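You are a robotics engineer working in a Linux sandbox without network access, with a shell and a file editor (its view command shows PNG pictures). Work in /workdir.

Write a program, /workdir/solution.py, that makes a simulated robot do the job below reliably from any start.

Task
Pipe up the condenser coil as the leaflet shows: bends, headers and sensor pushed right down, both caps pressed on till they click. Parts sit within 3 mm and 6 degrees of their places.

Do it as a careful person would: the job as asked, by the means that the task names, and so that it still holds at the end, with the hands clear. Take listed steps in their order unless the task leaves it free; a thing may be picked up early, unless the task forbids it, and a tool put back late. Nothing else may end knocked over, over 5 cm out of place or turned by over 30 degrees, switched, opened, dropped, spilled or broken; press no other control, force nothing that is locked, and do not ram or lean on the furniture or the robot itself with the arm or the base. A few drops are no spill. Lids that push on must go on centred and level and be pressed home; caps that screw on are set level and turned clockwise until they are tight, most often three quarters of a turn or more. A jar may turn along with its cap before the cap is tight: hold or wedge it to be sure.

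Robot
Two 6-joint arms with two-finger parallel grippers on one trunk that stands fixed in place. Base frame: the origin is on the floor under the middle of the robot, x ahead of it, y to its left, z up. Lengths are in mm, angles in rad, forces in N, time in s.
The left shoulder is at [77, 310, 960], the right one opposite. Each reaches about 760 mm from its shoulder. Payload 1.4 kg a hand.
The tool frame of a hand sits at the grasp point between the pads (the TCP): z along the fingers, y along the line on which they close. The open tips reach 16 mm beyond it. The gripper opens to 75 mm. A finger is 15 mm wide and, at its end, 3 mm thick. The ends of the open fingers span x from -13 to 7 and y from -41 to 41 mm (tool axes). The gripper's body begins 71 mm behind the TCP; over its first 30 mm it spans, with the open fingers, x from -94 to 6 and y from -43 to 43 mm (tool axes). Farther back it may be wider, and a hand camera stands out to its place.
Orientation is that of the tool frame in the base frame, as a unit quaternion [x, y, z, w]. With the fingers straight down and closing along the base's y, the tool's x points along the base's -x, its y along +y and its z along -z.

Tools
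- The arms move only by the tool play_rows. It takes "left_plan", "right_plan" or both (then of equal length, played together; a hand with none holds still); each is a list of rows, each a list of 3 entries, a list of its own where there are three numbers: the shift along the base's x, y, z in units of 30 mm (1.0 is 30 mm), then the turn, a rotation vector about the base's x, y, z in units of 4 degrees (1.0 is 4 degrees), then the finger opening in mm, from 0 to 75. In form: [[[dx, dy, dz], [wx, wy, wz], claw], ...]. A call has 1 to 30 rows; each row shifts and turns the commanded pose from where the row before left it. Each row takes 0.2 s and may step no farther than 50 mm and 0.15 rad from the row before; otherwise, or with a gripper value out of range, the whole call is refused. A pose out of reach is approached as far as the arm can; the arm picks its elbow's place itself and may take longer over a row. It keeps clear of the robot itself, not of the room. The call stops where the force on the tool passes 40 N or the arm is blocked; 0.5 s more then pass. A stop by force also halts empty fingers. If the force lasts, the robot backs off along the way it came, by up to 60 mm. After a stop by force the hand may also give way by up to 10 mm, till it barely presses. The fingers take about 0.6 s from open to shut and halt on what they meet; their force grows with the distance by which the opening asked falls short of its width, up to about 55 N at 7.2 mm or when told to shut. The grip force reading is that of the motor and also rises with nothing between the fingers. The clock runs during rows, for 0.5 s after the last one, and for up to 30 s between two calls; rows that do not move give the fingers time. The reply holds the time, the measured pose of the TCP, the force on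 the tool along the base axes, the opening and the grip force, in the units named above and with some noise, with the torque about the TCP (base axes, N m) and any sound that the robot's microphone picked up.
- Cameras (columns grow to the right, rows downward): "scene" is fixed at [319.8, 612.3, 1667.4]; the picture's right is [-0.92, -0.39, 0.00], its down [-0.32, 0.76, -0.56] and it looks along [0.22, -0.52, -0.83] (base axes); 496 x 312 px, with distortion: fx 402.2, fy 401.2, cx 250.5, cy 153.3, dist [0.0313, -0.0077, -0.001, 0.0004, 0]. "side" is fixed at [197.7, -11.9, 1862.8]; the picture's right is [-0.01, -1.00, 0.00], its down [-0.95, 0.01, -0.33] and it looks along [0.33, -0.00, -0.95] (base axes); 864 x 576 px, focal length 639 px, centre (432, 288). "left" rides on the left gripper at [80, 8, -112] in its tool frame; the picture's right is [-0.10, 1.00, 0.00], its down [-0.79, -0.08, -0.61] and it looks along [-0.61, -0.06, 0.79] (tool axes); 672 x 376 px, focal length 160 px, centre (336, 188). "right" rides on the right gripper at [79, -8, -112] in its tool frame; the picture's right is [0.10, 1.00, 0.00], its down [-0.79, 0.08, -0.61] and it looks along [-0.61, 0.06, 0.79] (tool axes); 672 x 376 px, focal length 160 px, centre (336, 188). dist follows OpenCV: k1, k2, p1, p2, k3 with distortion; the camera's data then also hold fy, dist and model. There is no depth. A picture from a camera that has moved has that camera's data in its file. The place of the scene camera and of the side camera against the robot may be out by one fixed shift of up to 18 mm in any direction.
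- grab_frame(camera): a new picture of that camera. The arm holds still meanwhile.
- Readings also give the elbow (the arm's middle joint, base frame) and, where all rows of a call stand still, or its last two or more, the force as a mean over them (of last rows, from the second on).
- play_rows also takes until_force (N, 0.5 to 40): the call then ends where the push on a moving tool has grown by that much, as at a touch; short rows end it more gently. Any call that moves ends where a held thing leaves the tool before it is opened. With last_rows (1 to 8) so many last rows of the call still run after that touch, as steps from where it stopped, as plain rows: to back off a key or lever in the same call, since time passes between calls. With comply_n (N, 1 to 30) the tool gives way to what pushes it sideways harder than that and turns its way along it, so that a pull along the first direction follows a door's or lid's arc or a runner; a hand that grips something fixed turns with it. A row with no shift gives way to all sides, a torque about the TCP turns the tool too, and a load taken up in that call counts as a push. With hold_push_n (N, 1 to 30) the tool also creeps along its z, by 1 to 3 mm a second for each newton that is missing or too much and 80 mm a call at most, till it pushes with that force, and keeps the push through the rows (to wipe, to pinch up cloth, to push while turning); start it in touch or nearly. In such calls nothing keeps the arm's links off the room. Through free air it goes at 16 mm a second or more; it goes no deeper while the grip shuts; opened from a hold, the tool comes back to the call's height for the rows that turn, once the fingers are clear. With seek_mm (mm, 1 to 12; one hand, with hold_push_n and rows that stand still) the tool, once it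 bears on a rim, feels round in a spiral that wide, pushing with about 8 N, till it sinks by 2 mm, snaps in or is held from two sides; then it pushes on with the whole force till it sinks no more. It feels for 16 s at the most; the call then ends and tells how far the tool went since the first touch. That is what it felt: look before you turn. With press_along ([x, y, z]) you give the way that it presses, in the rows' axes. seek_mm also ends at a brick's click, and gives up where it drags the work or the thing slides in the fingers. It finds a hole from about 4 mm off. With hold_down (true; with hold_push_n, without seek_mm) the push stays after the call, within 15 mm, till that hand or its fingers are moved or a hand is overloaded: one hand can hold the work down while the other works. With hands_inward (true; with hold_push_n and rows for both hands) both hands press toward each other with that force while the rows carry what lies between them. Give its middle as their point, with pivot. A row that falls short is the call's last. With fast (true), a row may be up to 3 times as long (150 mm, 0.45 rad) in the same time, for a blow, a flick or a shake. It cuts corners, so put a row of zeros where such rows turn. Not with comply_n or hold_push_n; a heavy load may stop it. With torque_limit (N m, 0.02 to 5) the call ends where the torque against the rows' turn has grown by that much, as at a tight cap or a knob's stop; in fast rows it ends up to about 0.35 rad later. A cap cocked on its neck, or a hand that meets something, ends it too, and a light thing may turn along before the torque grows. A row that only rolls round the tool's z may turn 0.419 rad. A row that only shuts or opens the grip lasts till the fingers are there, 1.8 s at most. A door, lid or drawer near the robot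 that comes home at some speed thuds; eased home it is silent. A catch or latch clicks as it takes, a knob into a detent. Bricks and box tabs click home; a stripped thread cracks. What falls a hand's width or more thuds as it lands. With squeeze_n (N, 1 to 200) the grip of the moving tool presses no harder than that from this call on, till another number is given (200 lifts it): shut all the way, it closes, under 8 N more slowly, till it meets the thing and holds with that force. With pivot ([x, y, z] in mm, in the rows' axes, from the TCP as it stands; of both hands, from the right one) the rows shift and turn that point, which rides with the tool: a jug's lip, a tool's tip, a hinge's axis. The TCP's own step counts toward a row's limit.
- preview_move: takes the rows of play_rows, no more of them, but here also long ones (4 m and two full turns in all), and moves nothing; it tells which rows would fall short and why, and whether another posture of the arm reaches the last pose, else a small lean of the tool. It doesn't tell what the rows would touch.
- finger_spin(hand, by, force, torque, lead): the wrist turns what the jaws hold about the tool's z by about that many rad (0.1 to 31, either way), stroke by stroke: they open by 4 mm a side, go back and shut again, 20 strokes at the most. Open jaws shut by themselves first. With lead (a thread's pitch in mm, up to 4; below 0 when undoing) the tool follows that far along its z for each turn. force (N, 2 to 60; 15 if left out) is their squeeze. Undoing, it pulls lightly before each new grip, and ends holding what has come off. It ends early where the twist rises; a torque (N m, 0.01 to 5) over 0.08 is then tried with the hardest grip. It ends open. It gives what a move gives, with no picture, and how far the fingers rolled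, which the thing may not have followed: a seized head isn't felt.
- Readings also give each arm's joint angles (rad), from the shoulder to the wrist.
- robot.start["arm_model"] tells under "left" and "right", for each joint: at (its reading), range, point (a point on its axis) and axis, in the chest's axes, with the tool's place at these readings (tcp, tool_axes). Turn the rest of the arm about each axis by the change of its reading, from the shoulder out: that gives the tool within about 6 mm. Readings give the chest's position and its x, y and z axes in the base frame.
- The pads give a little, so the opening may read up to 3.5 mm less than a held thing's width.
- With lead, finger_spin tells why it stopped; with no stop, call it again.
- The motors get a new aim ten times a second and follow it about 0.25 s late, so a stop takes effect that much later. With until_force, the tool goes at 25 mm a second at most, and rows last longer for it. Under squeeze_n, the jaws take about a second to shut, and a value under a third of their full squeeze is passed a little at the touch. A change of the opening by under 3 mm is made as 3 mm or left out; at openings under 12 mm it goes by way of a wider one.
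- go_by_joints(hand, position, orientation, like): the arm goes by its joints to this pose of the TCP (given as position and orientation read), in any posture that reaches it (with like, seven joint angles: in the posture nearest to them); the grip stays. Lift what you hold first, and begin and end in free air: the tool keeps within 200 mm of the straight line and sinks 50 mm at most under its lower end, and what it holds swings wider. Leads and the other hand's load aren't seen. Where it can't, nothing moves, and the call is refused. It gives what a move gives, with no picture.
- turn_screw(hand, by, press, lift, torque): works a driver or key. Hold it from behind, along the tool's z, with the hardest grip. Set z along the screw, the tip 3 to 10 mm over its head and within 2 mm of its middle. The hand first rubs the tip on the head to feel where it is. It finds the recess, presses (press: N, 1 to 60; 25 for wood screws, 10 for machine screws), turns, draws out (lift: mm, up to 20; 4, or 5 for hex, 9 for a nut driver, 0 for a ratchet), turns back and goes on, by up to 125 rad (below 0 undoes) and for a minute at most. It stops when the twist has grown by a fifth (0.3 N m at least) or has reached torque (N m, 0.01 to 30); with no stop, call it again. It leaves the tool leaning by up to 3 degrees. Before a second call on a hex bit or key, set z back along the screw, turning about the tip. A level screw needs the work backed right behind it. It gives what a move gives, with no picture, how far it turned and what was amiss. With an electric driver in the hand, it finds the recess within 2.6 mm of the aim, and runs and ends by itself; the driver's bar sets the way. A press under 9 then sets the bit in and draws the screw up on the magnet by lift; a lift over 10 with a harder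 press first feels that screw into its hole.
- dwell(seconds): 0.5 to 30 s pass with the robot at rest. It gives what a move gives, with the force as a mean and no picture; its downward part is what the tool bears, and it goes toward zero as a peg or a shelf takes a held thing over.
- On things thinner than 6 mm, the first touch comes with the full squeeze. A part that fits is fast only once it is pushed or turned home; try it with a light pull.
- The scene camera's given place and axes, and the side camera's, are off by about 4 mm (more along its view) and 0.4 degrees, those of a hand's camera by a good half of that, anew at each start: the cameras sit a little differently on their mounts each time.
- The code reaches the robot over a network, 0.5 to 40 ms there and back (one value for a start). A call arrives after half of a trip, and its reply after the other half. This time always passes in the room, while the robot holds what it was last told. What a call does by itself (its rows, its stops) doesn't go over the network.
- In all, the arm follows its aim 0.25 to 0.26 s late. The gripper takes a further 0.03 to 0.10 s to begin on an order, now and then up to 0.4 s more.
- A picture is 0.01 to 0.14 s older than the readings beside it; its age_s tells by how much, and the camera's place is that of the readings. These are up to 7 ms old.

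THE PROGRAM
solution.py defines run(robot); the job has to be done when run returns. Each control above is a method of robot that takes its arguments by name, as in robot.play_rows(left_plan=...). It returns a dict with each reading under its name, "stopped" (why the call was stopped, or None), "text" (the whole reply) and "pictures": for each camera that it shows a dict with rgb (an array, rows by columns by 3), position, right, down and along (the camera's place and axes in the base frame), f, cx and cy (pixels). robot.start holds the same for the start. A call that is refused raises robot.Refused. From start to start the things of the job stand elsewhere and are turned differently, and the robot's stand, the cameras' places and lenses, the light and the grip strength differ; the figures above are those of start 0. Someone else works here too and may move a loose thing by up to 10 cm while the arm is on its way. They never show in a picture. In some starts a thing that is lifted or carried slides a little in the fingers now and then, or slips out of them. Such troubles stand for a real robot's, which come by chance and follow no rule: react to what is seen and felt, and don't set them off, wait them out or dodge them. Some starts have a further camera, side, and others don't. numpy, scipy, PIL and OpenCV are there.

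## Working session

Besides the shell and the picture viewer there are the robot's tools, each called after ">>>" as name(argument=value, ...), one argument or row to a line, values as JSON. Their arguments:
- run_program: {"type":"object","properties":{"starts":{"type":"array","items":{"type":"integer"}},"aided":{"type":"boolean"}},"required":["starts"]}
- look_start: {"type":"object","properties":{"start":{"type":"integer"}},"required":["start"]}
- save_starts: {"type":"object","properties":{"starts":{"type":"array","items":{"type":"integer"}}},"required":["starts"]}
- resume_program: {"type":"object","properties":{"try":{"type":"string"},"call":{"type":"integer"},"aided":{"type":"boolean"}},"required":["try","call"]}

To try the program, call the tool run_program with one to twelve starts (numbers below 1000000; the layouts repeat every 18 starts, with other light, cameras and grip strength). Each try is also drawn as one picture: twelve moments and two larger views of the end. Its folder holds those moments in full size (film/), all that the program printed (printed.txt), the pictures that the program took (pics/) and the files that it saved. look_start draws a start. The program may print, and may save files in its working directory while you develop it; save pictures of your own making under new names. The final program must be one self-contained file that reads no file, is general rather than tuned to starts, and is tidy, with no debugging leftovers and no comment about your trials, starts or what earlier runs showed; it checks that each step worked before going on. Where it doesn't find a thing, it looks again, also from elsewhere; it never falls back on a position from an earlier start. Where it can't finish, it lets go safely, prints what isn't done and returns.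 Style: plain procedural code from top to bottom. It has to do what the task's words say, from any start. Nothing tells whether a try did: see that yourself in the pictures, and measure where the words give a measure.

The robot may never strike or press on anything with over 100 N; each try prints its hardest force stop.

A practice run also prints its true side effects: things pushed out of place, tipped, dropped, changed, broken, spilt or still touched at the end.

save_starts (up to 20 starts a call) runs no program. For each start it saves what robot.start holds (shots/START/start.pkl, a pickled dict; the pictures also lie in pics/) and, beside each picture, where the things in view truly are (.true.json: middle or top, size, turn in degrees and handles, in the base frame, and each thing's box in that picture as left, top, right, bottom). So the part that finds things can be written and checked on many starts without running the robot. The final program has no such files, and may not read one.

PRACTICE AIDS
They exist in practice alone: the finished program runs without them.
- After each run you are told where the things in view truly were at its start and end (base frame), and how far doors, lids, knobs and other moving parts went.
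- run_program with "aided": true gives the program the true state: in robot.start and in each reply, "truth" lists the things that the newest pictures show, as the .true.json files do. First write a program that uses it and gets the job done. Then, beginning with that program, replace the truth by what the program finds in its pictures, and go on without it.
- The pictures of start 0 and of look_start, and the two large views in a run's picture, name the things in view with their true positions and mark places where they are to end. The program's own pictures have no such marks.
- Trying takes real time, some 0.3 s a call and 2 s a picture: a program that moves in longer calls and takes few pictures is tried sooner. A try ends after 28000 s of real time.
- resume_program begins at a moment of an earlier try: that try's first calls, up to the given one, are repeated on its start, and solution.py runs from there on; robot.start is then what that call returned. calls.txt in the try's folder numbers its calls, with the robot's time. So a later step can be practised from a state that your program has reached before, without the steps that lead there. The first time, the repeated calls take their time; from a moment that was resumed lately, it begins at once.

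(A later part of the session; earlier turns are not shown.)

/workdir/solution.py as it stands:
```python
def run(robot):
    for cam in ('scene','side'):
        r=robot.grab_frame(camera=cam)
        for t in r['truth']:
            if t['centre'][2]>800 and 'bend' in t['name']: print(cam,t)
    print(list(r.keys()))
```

```bash
cd /workdir; ls; ls p; wc -l p/*.py; cat mk.sh; cat p/a_head.py p/b_shapes.py
```

```text
__pycache__
coil0.json
crop.py
dev0.py
kin0.py
ld.py
lg.py
mk.sh
mock.py
mont.py
p
pics
pl.py
plot.py
runs
shots
shp.py
solution.py
src
start0
t1.py
t10.py
t11.py
t12.py
t13.py
t14.py
t15.py
t16.py
t17.py
t2.py
t3.py
t4.py
t5.py
t6.py
t7.py
t8.py
t9.py
v
a_head.py
b_shapes.py
c_vision.py
d_arm.py
e_move.py
f_survey.py
g_grasp.py
h_work.py
i_rake.py
k_job.py
x1.py
x2.py
x3.py
x4.py
x5.py
x6.py
x7.py
x8.py
x_dev.py
x_lib.py
   76 p/a_head.py
   88 p/b_shapes.py
  171 p/c_vision.py
  204 p/d_arm.py
  142 p/e_move.py
  169 p/f_survey.py
  126 p/g_grasp.py
  165 p/h_work.py
   64 p/i_rake.py
   63 p/k_job.py
  112 p/x1.py
   21 p/x2.py
   52 p/x3.py
   58 p/x4.py
   21 p/x5.py
   65 p/x6.py
   10 p/x7.py
    7 p/x8.py
   15 p/x_dev.py
   25 p/x_lib.py
 1654 total
#!/bin/sh
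cd /workdir/p && cat [a-w]_*.py "$@" > ../solution.py && python3 -m py_compile ../solution.py
"""Pipe up the condenser coil: bends, headers, caps and sensor, in the leaflet's order.

Lengths are in mm and poses are 4x4 matrices. Everything is reckoned in a world frame that is tied to the
coil: each hand picture that shows the coil also refines a model of how that arm differs from its readings.
"""
from types import SimpleNamespace

import cv2
import numpy as np
from scipy.spatial.transform import Rotation

S = SimpleNamespace()  # the robot, its last readings, the arms' state and the things found


class Trouble(Exception):
    """A step did not work, so things have to be looked at afresh."""


# ---------------------------------------------------------------- poses

def frame(R=np.eye(3), p=(0, 0, 0)):
    T = np.eye(4)
    T[:3, :3], T[:3, 3] = R, p
    return T


def turn(axis, angle):
    c, s = np.cos(angle), np.sin(angle)
    rows = {'x': [[1, 0, 0], [0, c, -s], [0, s, c]], 'y': [[c, 0, s], [0, 1, 0], [-s, 0, c]],
            'z': [[c, -s, 0], [s, c, 0], [0, 0, 1]]}
    return np.array(rows[axis])


def at(x, y, z, yaw=0):
    return frame(turn('z', np.radians(yaw)), (x, y, z))


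def up(z):
    return frame(p=(0, 0, z))


def inv(T):
    return frame(T[:3, :3].T, -T[:3, :3].T @ T[:3, 3])


def carry(T, X):
    return np.asarray(X, float) @ T[:3, :3].T + T[:3, 3]


def twist(v):
    return frame(Rotation.from_rotvec(v[3:]).as_matrix(), v[:3])


def untwist(T):
    return np.r_[T[:3, 3], Rotation.from_matrix(T[:3, :3]).as_rotvec()]


def adjoint(T):
    """Turns a small twist in the axes of T into the same motion in the axes that T is given in."""
    R = T[:3, :3]
    return np.block([[R, np.cross(T[:3, 3], R.T).T], [np.zeros((3, 3)), R]])


def spread(*sigma):
    """Covariance of a pose from three lengths and three angles in degrees."""
    return np.diag(np.r_[sigma[:3], np.radians(sigma[3:])] ** 2)


def yaw_of(T):
    return np.degrees(np.arctan2(T[1, 0], T[0, 0]))


def lean_of(T):
    return np.degrees(np.arccos(np.clip(T[2, 2], -1, 1)))


# ---------------------------------------------------------------- shapes: lists of (colour, corners of a convex piece)

GREY, COPPER, RED, BLUE, YELLOW, BLACK, SLATE, HIDDEN = range(8)
COLOUR = np.array([[150, 150, 146], [150, 98, 58], [165, 42, 42], [45, 95, 175], [190, 175, 30],
                   [50, 50, 50], [75, 90, 110], [60, 60, 60]], float)
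TABLE, MOUTH, BLOCK = 740.0, 853.5, 755.0  # heights of the table, the coil's tube mouths and the holders
PITCH, ROW, PLATE = 38.1, 33.0, -17.7
MOUTHS = np.array([[(1 - row) * ROW, (3.75 - col - (row == 1) / 2) * PITCH, 0] for row in range(3) for col in range(8)])
WELL = np.array([30.0, -166.9, 5.5])
RINGS = [(RED, MOUTHS[0]), (RED, MOUTHS[4]), (BLUE, MOUTHS[19]), (BLUE, MOUTHS[23]), (YELLOW, WELL * [1, 1, 0])]


def ring(centre, radius, axis=(0, 0, 1), n=28):
    axis = np.array(axis, float)
    u = np.cross(axis, [0, 1, 0] if abs(axis[1]) < 0.9 else [1, 0, 0])
    u /= np.linalg.norm(u)
    t = np.arange(n) * 2 * np.pi / n
    return np.add(centre, 1.004 * radius * (np.outer(np.cos(t), u) + np.outer(np.sin(t), np.cross(axis, u))))


def loft(colour, sections):
    return [(colour, np.vstack(pair)) for pair in zip(sections, sections[1:])]


def turned(colour, profile, origin=(0, 0, 0), axis=(0, 0, 1)):
    return loft(colour, [ring(np.add(origin, np.multiply(axis, z)), r, axis) for z, r in profile])


def box(colour, low, high):
    return [(colour, np.array([[x, y, z] for x in (low[0], high[0]) for y in (low[1], high[1])
                               for z in (low[2], high[2])], float))]


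def moved(shape, T):
    return [(colour, carry(T, X)) for colour, X in shape]


def coil_shape():
    shape = [(colour, ring(centre + [0, 0, PLATE], 13.3)) for colour, centre in RINGS]
    for centre in MOUTHS:
        shape += turned(COPPER, [(0, 8.9), (-3, 7.15), (-13.4, 7.15), (PLATE, 6.2)], centre)
    return shape + turned(COPPER, [(0, 5.5), (PLATE - WELL[2], 5.5)], WELL)


def bend_shape():
    r, half, straight = 6.35, PITCH / 2, 17.6
    arc = [ring((half * np.cos(a), 0, straight + half * np.sin(a)), r, (-np.sin(a), 0, np.cos(a)))
           for a in np.linspace(0, np.pi, 13)]
    return loft(COPPER, [ring((half, 0, 0), r)] + arc + [ring((-half, 0, 0), r)])


def header_shape(colour, r, stub):
    shape = turned(COPPER, [(60, stub), (75, stub), (96, stub)])
    for s in (1, -1):
        shape += turned(COPPER, [(0, 6.35), (15, 6.35), (35, 6.35), (60, 6.35)], (s * 2 * PITCH, 0, 0))
        for paint, stations in ((COPPER, (0, 13, 25.5)), (colour, (25.5, 40, 55.5)), (COPPER, (55.5, 72, 89))):
            shape += turned(paint, [(s * x, r) for x in stations], (0, 0, 60), (1, 0, 0))
    return shape


FINGER = np.array([[16, 3, -8, 3.5, 3], [0, 4.4, -21, 5.6, 5.5], [-28, 6, -43, 14, 10], [-52, 7, -69, 24, 16],
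                   [-60, 7, -94, 26, 16]])  # z, front x, back x, thickness at the front and at the back


def gripper_shape(opening):
    y = opening / 2
    shape = box(HIDDEN, (-94, -43, -90), (6, 43, -60)) + box(HIDDEN, (-100, -y - 30, -62), (6, y + 30, -51))
    for s in (1, -1):
        shape += loft(BLACK, [np.array([[f, s * y, z], [f, s * (y + t), z], [b, s * (y + u), z], [b, s * y, z]])
                              for z, f, b, t, u in FINGER[:4]])
    return shape + turned(HIDDEN, [(-85, 30), (-150, 30)], (-44, 0, 0))


COIL = coil_shape()
COIL_BODY = [piece for x, y, z in ((53, 183, PLATE), (66, 203, -77), (68, 217, -103))
             for piece in box(GREY, (-x, -y, TABLE - MOUTH), (x, y, z))]
LEAFLET = box(GREY, (135, -200, TABLE - MOUTH), (400, 235, 100))
SHAPES = {
    'bend': bend_shape(),
    'inlet header': header_shape(RED, 9.5, 7.9),
    'outlet header': header_shape(BLUE, 7.94, 6.35),
    'red cap': turned(RED, [(0, 11), (18, 10)]),
    'blue cap': turned(BLUE, [(0, 9), (18, 8)]),
    'sensor': (turned(GREY, [(0, 3), (24, 3)]) + turned(YELLOW, [(24, 8), (45, 8), (46, 7)])
               + turned(BLACK, [(46, 5), (54, 5)])),
}
```

```bash
cd /workdir; cat p/c_vision.py p/d_arm.py
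```

```text
# ---------------------------------------------------------------- fitting shapes to pictures

def view(picture):
    U, _, V = np.linalg.svd(np.array([picture['right'], picture['down'], picture['along']]).T)
    return SimpleNamespace(T=frame(U @ V, picture['position']), rgb=picture['rgb'].astype(np.float32), blind=[],
                           f=np.array([picture['f'], picture.get('fy', picture['f'])]), dist=picture.get('dist'),
                           c=np.array([picture['cx'], picture['cy']]) - 0.5)


def pixels(v, X):
    """Where points given in the camera's axes appear in its picture."""
    x = X[..., :2] / np.maximum(X[..., 2:], 1.0)
    if v.dist is not None:
        k1, k2, p1, p2, k3 = v.dist
        a, b, r = x[..., 0], x[..., 1], np.minimum((x * x).sum(-1), 2)
        g = 1 + k1 * r + k2 * r ** 2 + k3 * r ** 3
        x = np.stack([a * g + 2 * p1 * a * b + p2 * (r + 2 * a * a), b * g + p1 * (r + 2 * b * b) + 2 * p2 * a * b], -1)
    return x * v.f + v.c


def sample(image, uv):
    flat = uv.reshape(-1, uv.shape[-2], 2).astype(np.float32)
    parts = [cv2.remap(image, flat[k:k + 30000], None, cv2.INTER_LINEAR, borderMode=cv2.BORDER_REPLICATE)
             for k in range(0, len(flat), 30000)]
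    return np.concatenate(parts).reshape(uv.shape[:-1] + image.shape[2:])


def paint(v, shape, T, others, fine):
    """A map of the colour expected at each pixel (plus 16 on the shape itself), and the shape's piece outlines."""
    h, w = v.rgb.shape[:2]
    W, pieces = inv(v.T), []
    for own, group, A in ((1, shape, W @ T), (0, [*others, *v.blind], W)):
        for colour, X in group:
            C = carry(A, X)
            uv = pixels(v, C)
            if C[:, 2].min() < 12 or (uv.max(0) < 0).any() or (uv.min(0) > (w, h)).any():
                continue
            k = cv2.convexHull(uv.astype(np.float32), returnPoints=False)[:, 0]
            flat = np.ptp(X[:, 2]) < 1e-6
            pieces.append((np.linalg.norm(C.mean(0)) + 1000 * flat, own, colour, X[k], uv[k]))
    pieces.sort(key=lambda piece: -piece[0])
    label = np.zeros((h * fine, w * fine), np.uint8)
    for _, own, colour, _, uv in pieces:
        cv2.fillConvexPoly(label, np.round(((uv + 0.5) * fine - 0.5) * 16).astype(np.int32), colour + 16 * own, 8, 4)
    return label, [piece[2:] for piece in pieces if piece[1] and piece[2] != GREY]


def outline(v, shape, T, others=(), fine=3):
    """Visible edge points, one to a pixel: rows of point (3), pixel (2), normal (2), colour inside and outside."""
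    label, hulls = paint(v, shape, T, others, fine)
    rows = [np.zeros((0, 8))]
    for colour, X, uv in hulls:
        side = np.roll(uv, -1, 0) - uv
        length = np.hypot(*side.T) + 1e-9
        run = np.r_[0, np.cumsum(length)]
        t = np.arange(0.5, run[-1], 1.0)
        k = np.searchsorted(run, t) - 1
        a = ((t - run[k]) / length[k])[:, None]
        rows.append(np.c_[X[k] * (1 - a) + np.roll(X, -1, 0)[k] * a, uv[k] + side[k] * a,
                          side[k, 1] / length[k], -side[k, 0] / length[k], np.full(len(k), colour)])
    o = np.vstack(rows)
    o = o[((o[:, 3:5] > 4) & (o[:, 3:5] < np.array(v.rgb.shape[1::-1]) - 5)).all(1)]
    steps = np.array([-1.6, -0.6, 0.7, 1.5, 2.3])[:, None, None]
    across = ((o[:, 3:5] + steps * o[:, 5:7] + 0.5) * fine).astype(int)
    seen = label[across[..., 1], across[..., 0]]
    beyond = seen[2] % 16
    clean = (seen[:2] == o[:, 7] + 16).all(0) & (seen[2:] % 16 == beyond).all(0) & (beyond != o[:, 7]) & (beyond != HIDDEN)
    return np.c_[o, beyond][clean]


def contrast(o):
    """The change of hue expected across each edge point, or of brightness where the hue is alike."""
    step = COLOUR[o[:, 7].astype(int)] - COLOUR[o[:, 8].astype(int)]
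    hue = step - step.mean(1, keepdims=True)
    size = np.linalg.norm(hue, axis=1, keepdims=True)
    return np.where(size > 35, hue / np.maximum(size, 1), np.sign(step.mean(1, keepdims=True)) / 4)


def edges(v, o, reach):
    """How far along its normal each edge point truly lies, and how strong the edge is there."""
    d = np.arange(-reach - 1, reach + 1.01, 0.5)
    spots = (o[:, None, 3:5] + d[:, None] * o[:, None, 5:7]).astype(np.float32)
    profile = cv2.remap(v.rgb, spots, None, cv2.INTER_CUBIC, borderMode=cv2.BORDER_REPLICATE)
    g = np.einsum('nkc,nc->nk', profile[:, :-2] - profile[:, 2:], contrast(o))
    k = np.argmax(g[:, 1:-1] * np.exp(-0.5 * (d[2:-2] / reach) ** 2), 1) + 1
    a, b, c = (g[np.arange(len(g)), k + step] for step in (-1, 0, 1))
    return d[k + 1] + 0.25 * np.clip((a - c) / np.minimum(a - 2 * b + c, -1e-6), -2, 2), b


def edge_motion(v, T, o):
    """How each edge point moves along its normal with a twist of the shape, and with a swelling of the outline."""
    A = inv(v.T) @ T
    C, n = carry(A, o[:, :3]), o[:, 5:7] * v.f
    g = np.c_[n / C[:, 2:], -(n * C[:, :2]).sum(1) / C[:, 2] ** 2] @ A[:3, :3]
    return np.c_[g, np.cross(o[:, :3], g), np.ones(len(o))]


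def fit(views, shape, T, cov, reaches=(4, 3, 2, 1.5, 1.5), others=(), expected=None):
    """Refine a pose from its outlines. cov is the doubt about the expected pose (T if none), in the shape's axes."""
    expected = T if expected is None else expected
    prior = np.zeros((7, 7))
    prior[:6, :6], prior[6, 6] = np.linalg.inv(cov), 1 / 0.15 ** 2
    for reach in reaches:
        seen = [(v, o) for v, o in ((v, outline(v, shape, T, others)) for v in views) if len(o)]
        if not seen:
            return SimpleNamespace(T=expected, cov=cov, score=0.0, count=0, points=0)
        d, strength = np.hstack([edges(v, o, reach) for v, o in seen])
        J = np.vstack([edge_motion(v, T, o) for v, o in seen])
        x, x0 = np.zeros(7), np.r_[untwist(inv(T) @ expected), 0]
        for _ in range(5):
            w = np.clip((strength - 2) / 8, 0, 1) / (1 + ((d - J @ x) / (reach / 5)) ** 2) * 2 / reach ** 2
            H = J.T @ (J * w[:, None]) + prior
            x = np.linalg.solve(H, J.T @ (w * d) + prior @ x0)
        T = T @ twist(x[:6])
    good = (abs(d - J @ x) < 0.6) & (strength > 4)
    return SimpleNamespace(T=T, cov=np.linalg.inv(H)[:6, :6], score=good.mean(), count=good.sum(), points=len(good))


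def grid(span, step):
    axes = [np.arange(-(s // step), s // step + 1) * step for s in span]
    return np.stack(np.meshgrid(*axes), -1).reshape(-1, len(span))


def search(v, shape, T, cov, span, step=2, others=(), tries=3):
    """Fit a shape that may lie as far as span from T along each of the world's axes."""
    o = outline(v, shape, T, others)
    if len(o) < 10:
        return fit([v], shape, T, cov, others=others)
    o = o[::max(1, len(o) // 200)]
    shifts, soft, n = grid(span, step) @ T[:3, :3], cv2.GaussianBlur(v.rgb, (0, 0), 1.5), 1.5 * o[:, 5:7]
    uv = pixels(v, carry(inv(v.T) @ T, o[:, :3] + shifts[:, None]))
    merit = np.clip(((sample(soft, uv - n) - sample(soft, uv + n)) * contrast(o)).sum(2), -20, 20).mean(1)
    fits = []
    for _ in range(tries):
        best = shifts[merit.argmax()]
        merit[np.linalg.norm(shifts - best, axis=1) < 2.5 * step] = -99
        fits.append(fit([v], shape, T @ frame(p=best), cov, (4, 3, 3, 2, 1.5, 1.5), others, T))
    return max(fits, key=lambda f: f.count * f.score)


def hue(rgb):
    return 3 * (rgb - rgb.mean(-1, keepdims=True)) / (rgb.sum(-1, keepdims=True) + 30)


def likeness(v):
    """For each pixel and each colour up to SLATE, how much the pixel looks like it (0 to 1)."""
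    if not hasattr(v, 'like'):
        h = cv2.GaussianBlur(hue(v.rgb), (0, 0), 0.6)
        h -= np.median(h[::4, ::4].reshape(-1, 3), 0)
        size, ideal = np.linalg.norm(h, axis=-1, keepdims=True), hue(COLOUR[:HIDDEN])
        full = np.maximum(np.linalg.norm(ideal, axis=1), 0.1)
        angle = np.arccos(np.clip(h @ ideal.T / (size + 1e-6) / full, -1, 1))
        v.like = (np.clip(size / full * 2.5 - 0.3, 0, 1) * np.exp(-0.5 * (angle / 0.27) ** 2)).astype(np.float32)
        v.like[..., GREY] = 1 - v.like[..., COPPER:BLACK].max(-1)
        v.like[..., BLUE] *= np.clip(size[..., 0] / full[BLUE] * 4 - 1.4, 0, 1)
    return v.like


def spot_coil(v, centre, span, yaws):
    """A rough pose of the coil, from where its mouths and its five coloured rings match the picture."""
    marks = [(COPPER, m + [0, 0, -5]) for m in MOUTHS] + [(GREY, m + [0, PITCH / 2, -12]) for m in MOUTHS]
    marks += [(colour, p) for colour, c in RINGS for p in ring(c + [0, 0, PLATE], 10.5, n=10)]
    colours, points = np.array([m[0] for m in marks]), np.array([m[1] for m in marks])
    places, found = centre + grid(span, 3), []
    for yaw in yaws:
        uv = pixels(v, carry(inv(v.T), places[:, None] + carry(at(0, 0, 0, yaw), points)))
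        merit = sum(sample(np.ascontiguousarray(likeness(v)[..., c]), uv[:, colours == c]).sum(1) for c in set(colours))
        found.append((merit.max(), at(*places[merit.argmax()], yaw)))
    return max(found, key=lambda f: f[0])[1]


# ---------------------------------------------------------------- the arms

SIDE = {'left': 1, 'right': -1}
UPPER, FORE, WRIST, HAND, OFFSET = 264.0, 252.2, 73.85, 166.45, 43.85
LOW = np.array([-2.583, -1.535, 0.24, -1.535, 0.035, -2.059])
HIGH = np.array([3.019, 2.059, 3.054, 1.535, 3.106, 2.059])
STIFFNESS = np.array([80, 80, 80, 10, 10, 10]) * 1000.0  # N mm per rad
FRICTION = np.radians([0.35, 0.75, 0.8, 0.5, 0.4, 0.5])  # how far a joint trails its command
PLAY = np.radians([0.15, 0.04, 0.01, 0.01, 0.02, 0.03])  # how far a link trails its motor
FLEX = np.radians([0, 0.14, -0.14, 0.54, 1.53, 0]) / 1000  # how far a link sags, per N mm of a 1 kg hand
# The unknowns of an arm: joint offsets, the pose of its base and the pose of its camera on the hand.
USUAL = np.r_[np.radians([0, 0, 0.7, 0, 0, 0]), 0, 0, 0, np.radians([0, -1.05, 0]), np.zeros(6)]
DOUBT = np.r_[np.radians([0.5, 0.4, 0.5, 1.5, 1.5, 2]), 14, 14, 3, np.radians([0.3, 0.3, 0.4]),
              2, 1.7, 1.5, np.radians([0.2, 0.2, 0.2])]
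SCATTER = spread(0.4, 0.4, 0.35, 0.1, 0.1, 0.08)  # what the model leaves unexplained, at the tool


def shoulder(hand):
    return np.array([60, 300 * SIDE[hand], 960.0])


def forward(hand, q):
    s, pitch = SIDE[hand], q[1] + q[2] + q[3]
    slopes, links = np.array([q[1], q[1] + q[2] - 0.24, pitch]), np.array([UPPER, FORE, WRIST])
    A = turn('z', -s * q[0])
    R = A @ turn('y', pitch) @ turn('x', -s * (q[4] - np.pi / 2)) @ turn('z', -s * q[5])
    return frame(R, shoulder(hand) + A @ [20 + links @ np.sin(slopes), 0, links @ np.cos(slopes)] + R @ [OFFSET, 0, HAND])


def inverse(hand, T):
    """Joint angles for one pose or many, and the margin left to the arm's limits (mm or degrees)."""
    s, R = SIDE[hand], T[..., :3, :3]
    w = T[..., :3, 3] - R @ [OFFSET, 0, HAND] - shoulder(hand)
    bearing = np.arctan2(w[..., 1], w[..., 0])
    c, n = np.cos(bearing)[..., None], np.sin(bearing)[..., None]
    ahead, aside = c * R[..., 0, :] + n * R[..., 1, :], c * R[..., 1, :] - n * R[..., 0, :]
    pitch = np.arctan2(ahead[..., 2], R[..., 2, 2]) % (2 * np.pi)
    r, h = np.hypot(w[..., 0], w[..., 1]) - 20 - WRIST * np.sin(pitch), w[..., 2] - WRIST * np.cos(pitch)
    elbow = np.arccos(np.clip((r * r + h * h - UPPER ** 2 - FORE ** 2) / (2 * UPPER * FORE), -1, 1))
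    lift = np.arctan2(r, h) - np.arctan2(FORE * np.sin(elbow), UPPER + FORE * np.cos(elbow))
    q = np.stack([-s * bearing, lift, elbow + 0.24, pitch - lift - elbow - 0.24,
                  np.pi / 2 + s * np.arcsin(np.clip(aside[..., 2], -1, 1)), -s * np.arctan2(aside[..., 0], aside[..., 1])], -1)
    room = np.degrees(np.minimum(q - LOW, HIGH - q))[..., [0, 1, 3, 4, 5]].min(-1)
    return q, np.minimum(UPPER + FORE - np.hypot(r, h), room)


def jacobian(hand, q):
    """The tool's twist, in its own axes, for each joint."""
    back = inv(forward(hand, q))
    return np.array([untwist(back @ forward(hand, q + step)) for step in 1e-5 * np.eye(6)]).T / 1e-5


def torques(hand, q, force, point=(0, 0, 0)):
    """The joint torques of a force (base axes) at a point of the tool."""
    force = forward(hand, q)[:3, :3].T @ force
    return jacobian(hand, q).T @ np.r_[force, np.cross(point, force)]


def pointing(x, y, z, bearing, tilt, roll=0):
    """A tool pose whose fingers lean from straight down towards a bearing; at roll 0 the camera is underneath."""
    return frame(turn('z', np.radians(bearing)) @ turn('y', np.radians(180 - tilt)) @ turn('z', np.radians(roll)), (x, y, z))


def read_pose(hand):
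    q = np.delete(np.array(S.reading[hand + '_joint angles']), 2)
    return frame(forward(hand, q)[:3, :3], S.reading[hand + '_position'])


def set_up_arm(hand):
    T = read_pose(hand)
    q = inverse(hand, T)[0]
    S.arms[hand] = SimpleNamespace(
        q=q, command=T, opening=75.0, held=None, model=USUAL.copy(), cov=np.diag(DOUBT ** 2), drift=np.eye(4),
        mount=inv(T) @ view(S.reading['pictures'][hand]).T, slack=np.zeros(6), settled=0)


def base_error(hand):
    pivot = frame(p=shoulder(hand))
    return pivot @ twist(S.arms[hand].model[6:12]) @ inv(pivot)


def joint_error(hand, q):
    arm = S.arms[hand]
    return arm.model[:6] + FLEX * torques(hand, q, [0, 0, -9.81], (-44, 0, -120)) - PLAY * arm.slack


def tool_pose(hand, q=None):
    """Where the tool truly is at these joint readings."""
    q = S.arms[hand].q if q is None else q
    return base_error(hand) @ forward(hand, q + joint_error(hand, q)) @ S.arms[hand].drift


def camera_mount(hand):
    return S.arms[hand].mount @ twist(S.arms[hand].model[12:])


def joints_for(hand, T):
    """The joint readings at which the tool truly is at T."""
    q = inverse(hand, inv(base_error(hand)) @ T @ inv(S.arms[hand].drift))[0]
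    return q - joint_error(hand, q - joint_error(hand, q))


def margin(hand, T):
    return inverse(hand, inv(base_error(hand)) @ T)[1]


def take_reading(reading):
    S.reading = reading
    S.heard += [line for line in reading['text'].split('\n') if line.startswith('heard')]
    for hand, arm in S.arms.items():
        arm.q = inverse(hand, read_pose(hand))[0]
        arm.slack = np.clip((commanded(hand) - arm.q) / np.radians(0.1), -1, 1)


def commanded(hand):
    return inverse(hand, S.arms[hand].command)[0]


def play(hand, joints, opening=None, **options):
    """Command these joint angles, one row each. Returns why the call was stopped, if it was."""
    arm = S.arms[hand]
    arm.opening = arm.opening if opening is None else float(opening)
    for first in range(0, len(joints), 30):
        rows = []
        for q in joints[first:first + 30]:
            T = forward(hand, np.clip(q, LOW + [0, 0, 0.05, 0, 0, 0], HIGH))
            T[:3, 3] = arm.command[:3, 3] + (T[:3, 3] - arm.command[:3, 3]).round(1)  # as the robot rounds it
            spin = Rotation.from_matrix(T[:3, :3] @ arm.command[:3, :3].T).as_rotvec(degrees=True)
            rows.append([((T[:3, 3] - arm.command[:3, 3]) / 30).tolist(), (spin / 4).tolist(), arm.opening])
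            arm.command = T
        take_reading(S.robot.play_rows(**{hand + '_plan': rows}, **options))
        if S.reading['stopped']:
            arm.command, arm.settled = read_pose(hand), 0
            note('STOP', S.reading['stopped'][:110])
            return S.reading['stopped']
    return None


def steps(hand, q0, q1, length=30, angle=0.11):
    """Joint angles from q0 to q1, so close that no row moves or turns the tool by more than is given."""
    count = 1
    while True:
        way = np.linspace(q0, q1, count + 1)
        poses = [forward(hand, q) for q in way]
        moves = np.array([untwist(inv(a) @ b) for a, b in zip(poses, poses[1:])])
        excess = max(np.linalg.norm(moves[:, :3], axis=1).max() / length, np.linalg.norm(moves[:, 3:], axis=1).max() / angle)
        if excess <= 1:
            return list(way[1:])
        count = max(count + 1, int(count * excess))


def glance(hand):
    """A picture from a hand's camera, placed by the arm's model."""
    arm = S.arms[hand]
    v = view(S.robot.grab_frame(camera=hand)['pictures'][hand])
    arm.q, arm.drift = inverse(hand, v.T @ inv(arm.mount))[0], np.eye(4)
    place_view(hand, v)
    return v


def look(hand):
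    """A glance. If it shows the coil, its place and the arm's model are corrected by that."""
    arm, v = S.arms[hand], glance(hand)
    mount = camera_mount(hand)
    A = np.hstack([jacobian(hand, arm.q), adjoint(inv(tool_pose(hand)) @ frame(p=shoulder(hand))), adjoint(mount)])
    to_coil = -adjoint(inv(S.coil) @ tool_pose(hand))
    A = to_coil @ A
    cov = A @ arm.cov @ A.T + to_coil @ SCATTER @ to_coil.T
    others = standing() + held_shape(hand, v.T)
    if np.trace(cov[:3, :3]) > 6 ** 2:
        start = spot_coil(v, S.coil[:3, 3], (48, 48, 24), [yaw_of(S.coil)])
        found = fit([v], COIL, start, cov, (6, 5, 4, 3, 2, 2, 1.5, 1.5), others, S.coil)
    else:
        found = fit([v], COIL, S.coil, cov, (3, 2, 1.5, 1.5), others)
    v.anchored = found.score > 0.55 and found.count > 100
    if v.anchored:
        gain = arm.cov @ A.T @ np.linalg.inv(cov)
        arm.model = arm.model + gain @ untwist(inv(S.coil) @ found.T)
        arm.cov = arm.cov - gain @ (cov - found.cov) @ gain.T
        arm.drift = inv(tool_pose(hand)) @ S.coil @ inv(found.T) @ v.T @ inv(camera_mount(hand))
        place_view(hand, v)
    return v


def place_view(hand, v):
    T = tool_pose(hand)
    v.T, v.blind = T @ camera_mount(hand), moved(gripper_shape(S.reading[hand + '_width']), T)


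def standing(skip=()):
    """The pieces of all parts that are not in a hand, in the world's axes."""
    parts = [part for part in S.parts if part.T is not None and not any(part is other for other in skip)]
    return [piece for part in parts for piece in moved(part.shape, part.T)]


def scenery(skip=()):
    return standing(skip) + moved(COIL + COIL_BODY, S.coil) + S.fixtures


def held_shape(hand, camera):
    part = S.arms[hand].held
    return moved(part.shape, camera @ part.grip) if part else []
```

```bash
cd /workdir; cat p/e_move.py p/f_survey.py
```

```text
# ---------------------------------------------------------------- moving without touching

CORNER, CELL, CELLS = np.array([100, -750]), 2.0, (450, 750)
GAPS = (0, 2, 4, 6, 8, 12)
TREMOR = np.radians([0.3, 0.95, -0.85, 0.3, -0.35, 0.35])  # about each joint's friction, phased so that the tool moves little


def gripper_points(opening):
    """Points on the fingers, the body and the camera, in the tool's axes."""
    points = []
    for z in np.r_[16:-20:-4, -20:-61:-8]:
        front, back, t, u = (np.interp(-z, -FINGER[:, 0], column) for column in FINGER[:, 1:].T)
        for a in np.linspace(0, 1, int((front - back) / 8) + 2):
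            points += [[front + (back - front) * a, s * (opening / 2 + y), z] for y in (0, t + (u - t) * a) for s in (1, -1)]
    points += [[x, y, z] for x in np.linspace(-94, 6, 9) for y in np.linspace(-43, 43, 8) for z in (-68, -85)
               if z == -68 or x in (-94, 6) or abs(y) == 43]
    points += [p for z in (-105, -130, -160, -190, -220) for p in ring((-44, 0, z), 30, n=12)]
    points += [[x, 0, z] for x in range(-10, 80, 10) for z in (-130, -120)]
    camera = np.array([[0, 1, 0], [-0.79, 0, -0.61], [-0.61, 0, 0.79]])
    points += [[80, 0, -112] + np.array([a, b, c]) @ camera for a in np.linspace(-24, 24, 7) for b in (-16, -8, 0, 8, 16)
               for c in (-32, -24, -16, -8, 0) if b == -16 or c == 0]
    return np.array(points)


def relief(skip=(), extra=()):
    """Height maps of the table with all that is on it, grown by each of the GAPS."""
    heights = np.full(CELLS, TABLE, np.float32)
    pieces = scenery(skip) + moved(LEAFLET, S.coil) + list(extra)
    for _, X in sorted(pieces, key=lambda piece: piece[1][:, 2].max()):
        uv = ((X[:, :2] - CORNER)[:, ::-1] / CELL * 16).astype(np.int32)
        cv2.fillConvexPoly(heights, cv2.convexHull(uv), float(X[:, 2].max()), 8, 4)
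    return [cv2.dilate(heights, cv2.getStructuringElement(cv2.MORPH_ELLIPSE, (gap + 1, gap + 1))) + gap for gap in GAPS]


def clearance(maps, poses, points):
    """For each tool pose, the widest of the GAPS that the points keep, or -5 if they touch."""
    W = np.einsum('nij,kj->nki', poses[:, :3, :3], points) + poses[:, None, :3, 3]
    i, j = np.moveaxis(np.clip(np.round((W[..., :2] - CORNER) / CELL).astype(int), 0, np.array(CELLS) - 1), -1, 0)
    gaps = np.full(len(poses), -5.0)
    for gap, heights in zip(GAPS, maps):
        gaps[(W[..., 2] > heights[i, j]).all(1)] = gap
    return gaps


def hand_points(hand):
    arm = S.arms[hand]
    load = [X[::4] for _, X in held_shape(hand, camera_mount(hand))]
    return np.vstack([gripper_points(max(arm.opening, S.reading[hand + '_width']))] + load)


def rest_pose(hand):
    return pointing(330, 370 * SIDE[hand], 1010, 0, 10)


def raised(hand, T, height):
    """T lifted by that height, and drawn towards the shoulder as far as is needed to stay in reach."""
    inward = (shoulder(hand) - T[:3, 3]) * [1, 1, 0]
    options = np.array([frame(p=inward / np.linalg.norm(inward) * d + [0, 0, height]) @ T for d in range(0, 200, 10)])
    return options[np.argmax(margin(hand, options) > 3)]


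def travel(hand, T, opening=None):
    """Take the tool to T through free air, by the lowest way that keeps clear of everything."""
    arm, maps = S.arms[hand], relief()
    points, here = hand_points(hand), tool_pose(hand)
    best = None
    for first, last in sorted(((a, b) for a in (0, 30, 70, 120, 200) for b in (0, 30, 70, 120, 200)), key=sum):
        stops = [raised(hand, pose, height) for pose, height in ((here, first), (T, last)) if height] + [T]
        way = [commanded(hand)]
        for stop in stops:
            way += steps(hand, way[-1], joints_for(hand, stop))
        error = base_error(hand), joint_error(hand, way[-1])
        fine = np.array([error[0] @ forward(hand, q + error[1]) for a, b in zip(way, way[1:]) for q in np.linspace(a, b, 5)[1:]])
        gaps = np.minimum(clearance(maps, fine, points), clearance(maps, up(-8) @ fine, points) + 6)
        from_ends = np.minimum(*(np.linalg.norm(fine[:, :3, 3] - end[:3, 3], axis=1) for end in (here, T)))
        lack = np.maximum(np.minimum(from_ends / 3 - 5, 12) - gaps, 0).sum()
        if best is None or lack < best[0]:
            best = lack, way[1:]
        if lack == 0:
            break
    arm.drift, arm.settled = np.eye(4), 0
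    if best[0] > 0: note('lack', best[0])
    if play(hand, eased(best[1]), opening):
        raise Trouble('a move was stopped')


def use(hand):
    """Park the hand that was last at work, unless it is this one."""
    if S.busy not in (hand, None):
        travel(S.busy, rest_pose(S.busy))
    S.busy = hand


def eased(way):
    """The same way with a gentle end."""
    return way if len(way) < 2 else way[:-1] + [0.4 * way[-2] + 0.6 * way[-1], 0.1 * way[-2] + 0.9 * way[-1], way[-1]]


def trembling(way, first, last):
    sizes = np.linspace(first, last, len(way))
    return [q + (-1) ** k * size * TREMOR for k, (q, size) in enumerate(zip(way, sizes))]


def glide(hand, T, step=3, force=0, point=(0, 0, 0)):
    """A short straight move. A tremor that fades at its end keeps the joints from sticking short of T.

    With a force, each joint is commanded as far ahead as it will yield when that point of the tool presses down.
    """
    arm = S.arms[hand]
    arm.slack = np.zeros(6)
    goal = joints_for(hand, T)
    goal = goal + torques(hand, goal, [0, 0, -force], point) / STIFFNESS
    way = steps(hand, commanded(hand), goal, step, 0.04)
    way = way + [goal] * (len(way) % 2)
    stopped = play(hand, trembling(way, 1.4, 1.8) + trembling([goal] * 14, 1.8, 0.6) + [goal])
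    arm.slack = np.zeros(6)
    return stopped


def miss(hand, T, point):
    return carry(tool_pose(hand), point) - carry(T, point)


def settle(hand, T, point, within=1.5, tries=4, height=4):
    """Glide to T in free air. Where the arm comes to rest is taken for its command, which cancels its sag."""
    arm = S.arms[hand]
    for _ in range(tries):
        if glide(hand, T):
            raise Trouble('a move was stopped')
        trust, arm.settled = max(0.9 / (1 + arm.settled), 0.3), arm.settled + 1
        arm.command = forward(hand, arm.q * trust + commanded(hand) * (1 - trust))
        error = miss(hand, T, point)
        note('settle', error)
        if np.hypot(*error[:2]) < within and abs(error[2]) < height:
            break


def set_fingers(hand, opening):
    play(hand, [commanded(hand)] * 2, opening)
    return S.reading[hand + '_width']


# ---------------------------------------------------------------- finding the things

STEP = 4.0
AXES = [np.arange(290, 860, STEP), np.arange(-560, 600, STEP), np.arange(TABLE + 4, 842, STEP)]
COUNT = {'bend': 10}


def lying(height):
    return frame(turn('x', np.pi / 2), (0, 0, height))


STANCES = {
    'bend': [(up(3), range(0, 180, 10)), (lying(6.35), range(0, 360, 15))],
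    'inlet header': [(up(5), range(0, 180, 3))],
    'outlet header': [(up(5), range(0, 180, 3))],
    'red cap': [(up(0), [0])],
    'blue cap': [(up(0), [0])],
    'sensor': [(up(0), [0]), (lying(8), range(0, 360, 20))],
}


def survey_poses(hand, again):
    """Three views of the coil, which show how the arm errs, and three of the table; or other views of the table."""
    (x, y), s = S.coil[:2, 3], SIDE[hand]
    if again:
        return [pointing(350, y / 2 + s * 130, 960, -s * 10, 5), pointing(560, y + s * 250, 960, -s * 20, 30),
                pointing(640, y + s * 410, 930, -s * 20, 35), pointing(480, s * 450, 960, s * 10, 20)]
    return [pointing(x - 110, y + s * 110, 960, -s * 20, 35), pointing(x - 60, y + s * 90, 950, -s * 15, 45, 80),
            pointing(x - 90, y + s * 60, 950, -s * 20, 45, -70), pointing(490, y / 2 + s * 110, 980, -s * 15, 26),
            pointing(600, y + s * 330, 950, 0, 40), pointing(420, y / 2 + s * 330, 1000, 0, 18)]


def fixed_views():
    """Pictures from the fixed cameras, each placed by how it sees the coil."""
    views = []
    for name in [name for name in ('scene', 'side') if name in S.robot.start['pictures']]:
        v = view(S.robot.grab_frame(camera=name)['pictures'][name])
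        A = adjoint(inv(S.coil) @ v.T)
        start = spot_coil(v, S.coil[:3, 3], (18, 18, 0), [yaw_of(S.coil)])
        found = fit([v], COIL, start, A @ spread(6, 6, 8, 0.4, 0.4, 0.4) @ A.T, (2, 1.5, 1.5), standing(), S.coil)
        v.T = S.coil @ inv(found.T) @ v.T
        views.append(v)
    return views


def tour(again=False):
    views = []
    for hand in SIDE:
        use(hand)
        for T in survey_poses(hand, again):
            options = np.array([raised(hand, T, height) for height in (0, 20, 40, 60)])
            travel(hand, options[clearance(relief(), up(-15) @ options, gripper_points(75)).argmax()], 75)
            views.append(look(hand))
            keep('s', views[-1])
    use(None)
    return views + fixed_views()


def colour_volume(views, heights=AXES[2]):
    """For each small cell above the table, how far the views agree that it has each colour."""
    cells = np.stack(np.meshgrid(*AXES[:2], heights, indexing='ij'), -1).astype(np.float32)
    total, weight = np.zeros(cells.shape[:3] + (SLATE + 1,), np.float32), np.full(cells.shape[:3], 0.3, np.float32)
    for v in views:
        free = (paint(v, moved(COIL + COIL_BODY, S.coil) + standing(), np.eye(4), [], 1)[0] == 0).astype(np.float32)
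        free[[0, -1]] = free[:, [0, -1]] = 0
        C = carry(inv(v.T), cells).astype(np.float32)
        uv = pixels(v, C)
        trust = sample(cv2.erode(free, np.ones((5, 5))), uv) * (C[..., 2] > 20) / (1 + (C[..., 2] / v.f[0] / 2.5) ** 4)
        total[..., :4] += trust[..., None] * sample(np.ascontiguousarray(likeness(v)[..., :4]), uv)
        total[..., 4:] += trust[..., None] * sample(np.ascontiguousarray(likeness(v)[..., 4:]), uv)
        weight += trust
    x, y = cells[..., 0] - S.coil[0, 3], cells[..., 1] - S.coil[1, 3]
    leaflet = (x > 115) & (y > -200) & (y < 250) | (x > 190) & (abs(y) < 300)
    return total / np.where(leaflet, np.inf, weight)[..., None]


def skeleton(shape):
    """Weighted, coloured points: along the middle of a shape, and beside it, where that colour should be lacking."""
    marks = []
    for colour, X in shape:
        a, b = X[:len(X) // 2].mean(0), X[len(X) // 2:].mean(0)
        count = int(round(np.linalg.norm(b - a) / 6))
        for t in (np.arange(count) + 0.5) / max(count, 1) if colour not in (GREY, BLACK) else ():
            middle, radius = a + (b - a) * t, np.linalg.norm(X[0] - a)
            marks += [[1, colour, *middle]]
            marks += [[-0.12, colour, *p] for p in ring(middle, radius + 9, (b - a) / np.linalg.norm(b - a), 6)]
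    marks = np.array(marks)
    colours = set(marks[:, 1])
    for colour in colours:
        own = marks[:, 1] == colour
        marks[own, 0] /= (marks[own, 0] > 0).sum() * len(colours)
    return marks


def matches(volume, shape, stance, yaws):
    """The places that suit a shape in one stance, as (merit, pose)."""
    marks, pad, (nx, ny) = skeleton(shape), 32, volume.shape[:2]
    padded = np.pad(np.moveaxis(volume, (2, 3), (1, 0)), ((0, 0), (0, 0), (pad, pad), (pad, pad)))
    merits = np.zeros((len(yaws), nx, ny), np.float32)
    for merit, yaw in zip(merits, yaws):
        cells = np.round(carry(at(0, 0, TABLE - AXES[2][0], yaw) @ stance, marks[:, 2:]) / STEP).astype(int)
        for (weight, colour), (i, j, k) in zip(marks[:, :2], cells):
            merit += weight * padded[int(colour), np.clip(k, 0, len(AXES[2]) - 1), pad + i:pad + i + nx, pad + j:pad + j + ny]
    best, which = merits.max(0), merits.argmax(0)
    peaks = np.argwhere((best == cv2.dilate(best, np.ones((9, 9)))) & (best > 0.36))
    return [(best[i, j], at(AXES[0][i], AXES[1][j], TABLE, yaws[which[i, j]]) @ stance) for i, j in peaks]


def find_fixtures(views):
    """The slate-coloured rack and holders, as rows of small boxes."""
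    slate = (colour_volume(views, [BLOCK])[:, :, 0, SLATE] > 0.4).astype(np.uint8)
    slate = cv2.morphologyEx(cv2.morphologyEx(slate, cv2.MORPH_CLOSE, np.ones((3, 3))), cv2.MORPH_OPEN, np.ones((3, 3)))
    count, label = cv2.connectedComponents(slate)
    boxes = []
    for k in range(1, count):
        (x, y), size, yaw = cv2.minAreaRect(np.argwhere(label == k).astype(np.float32) * STEP)
        if size[0] * size[1] > 900:
            xs, ys = (np.linspace(-side / 2, side / 2, int(side / 22) + 2) for side in size)
            tiles = [box(SLATE, (a, b, TABLE), (c, d, BLOCK))[0] for a, c in zip(xs, xs[1:]) for b, d in zip(ys, ys[1:])]
            boxes += moved(tiles, at(AXES[0][0] + x, AXES[1][0] + y, 0, yaw))
    return boxes


def missing(kind):
    return COUNT.get(kind, 1) - sum(part.kind == kind for part in S.parts)


def find_parts(views):
    """Find all parts that are neither on the coil nor in a hand: the large ones first, as they may hide small ones."""
    S.parts = [part for part in S.parts if part.T is None or part.T[2, 3] > TABLE + 80]
    for kinds in (('inlet header', 'outlet header'), ('bend', 'red cap', 'blue cap', 'sensor')):
        volume = colour_volume(views)
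        for kind in filter(missing, kinds):
            shape = SHAPES[kind]
            found = [match for stance, yaws in STANCES[kind] for match in matches(volume, shape, stance, yaws)]
            for merit, T in sorted(found, key=lambda match: -match[0]):
                if missing(kind) and all(apart(shape, T, part) > 10 for part in S.parts if part.T is not None):
                    S.parts.append(SimpleNamespace(kind=kind, shape=shape, T=T, done=False, grip=None, merit=merit))
    S.fixtures = find_fixtures(views)
    for part in S.parts:
        if part.T is not None and not part.done:
            others = scenery([part])
            nearest = sorted(views, key=lambda v: np.linalg.norm(v.T[:3, 3] - part.T[:3, 3]) / v.f[0])[:8]
            f = fit(nearest, part.shape, part.T, resting(part.T, 3, 2, 5), (2, 1.5, 1.5), others)
            part.T, part.score = f.T, (f.score, f.count)


def apart(shape, T, part):
    """The least distance between the middle lines of a shape and of a part."""
    a, b = (carry(pose, marks[marks[:, 0] > 0, 2:]) for pose, marks in ((T, skeleton(shape)), (part.T, skeleton(part.shape))))
    return np.linalg.norm(a[:, None] - b, axis=2).min()


def resting(T, sideways, height, yaw):
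    """The doubt, in its own axes, about the pose of something that rests on a level surface."""
    A = adjoint(frame(T[:3, :3].T))
    return A @ spread(sideways, sideways, height, 0.4, 0.4, yaw) @ A.T


def survey():
    views = tour()
    find_parts(views)
    if any(map(missing, SHAPES)):
        views += tour(again=True)
        find_parts(views)
    note('survey', [(kind, missing(kind)) for kind in SHAPES if missing(kind)], *['%s %.2f %.2f %d' % (p.kind[:3], p.merit, p.score[0], lean_of(p.T)) for p in S.parts if not p.done])
    return views
```

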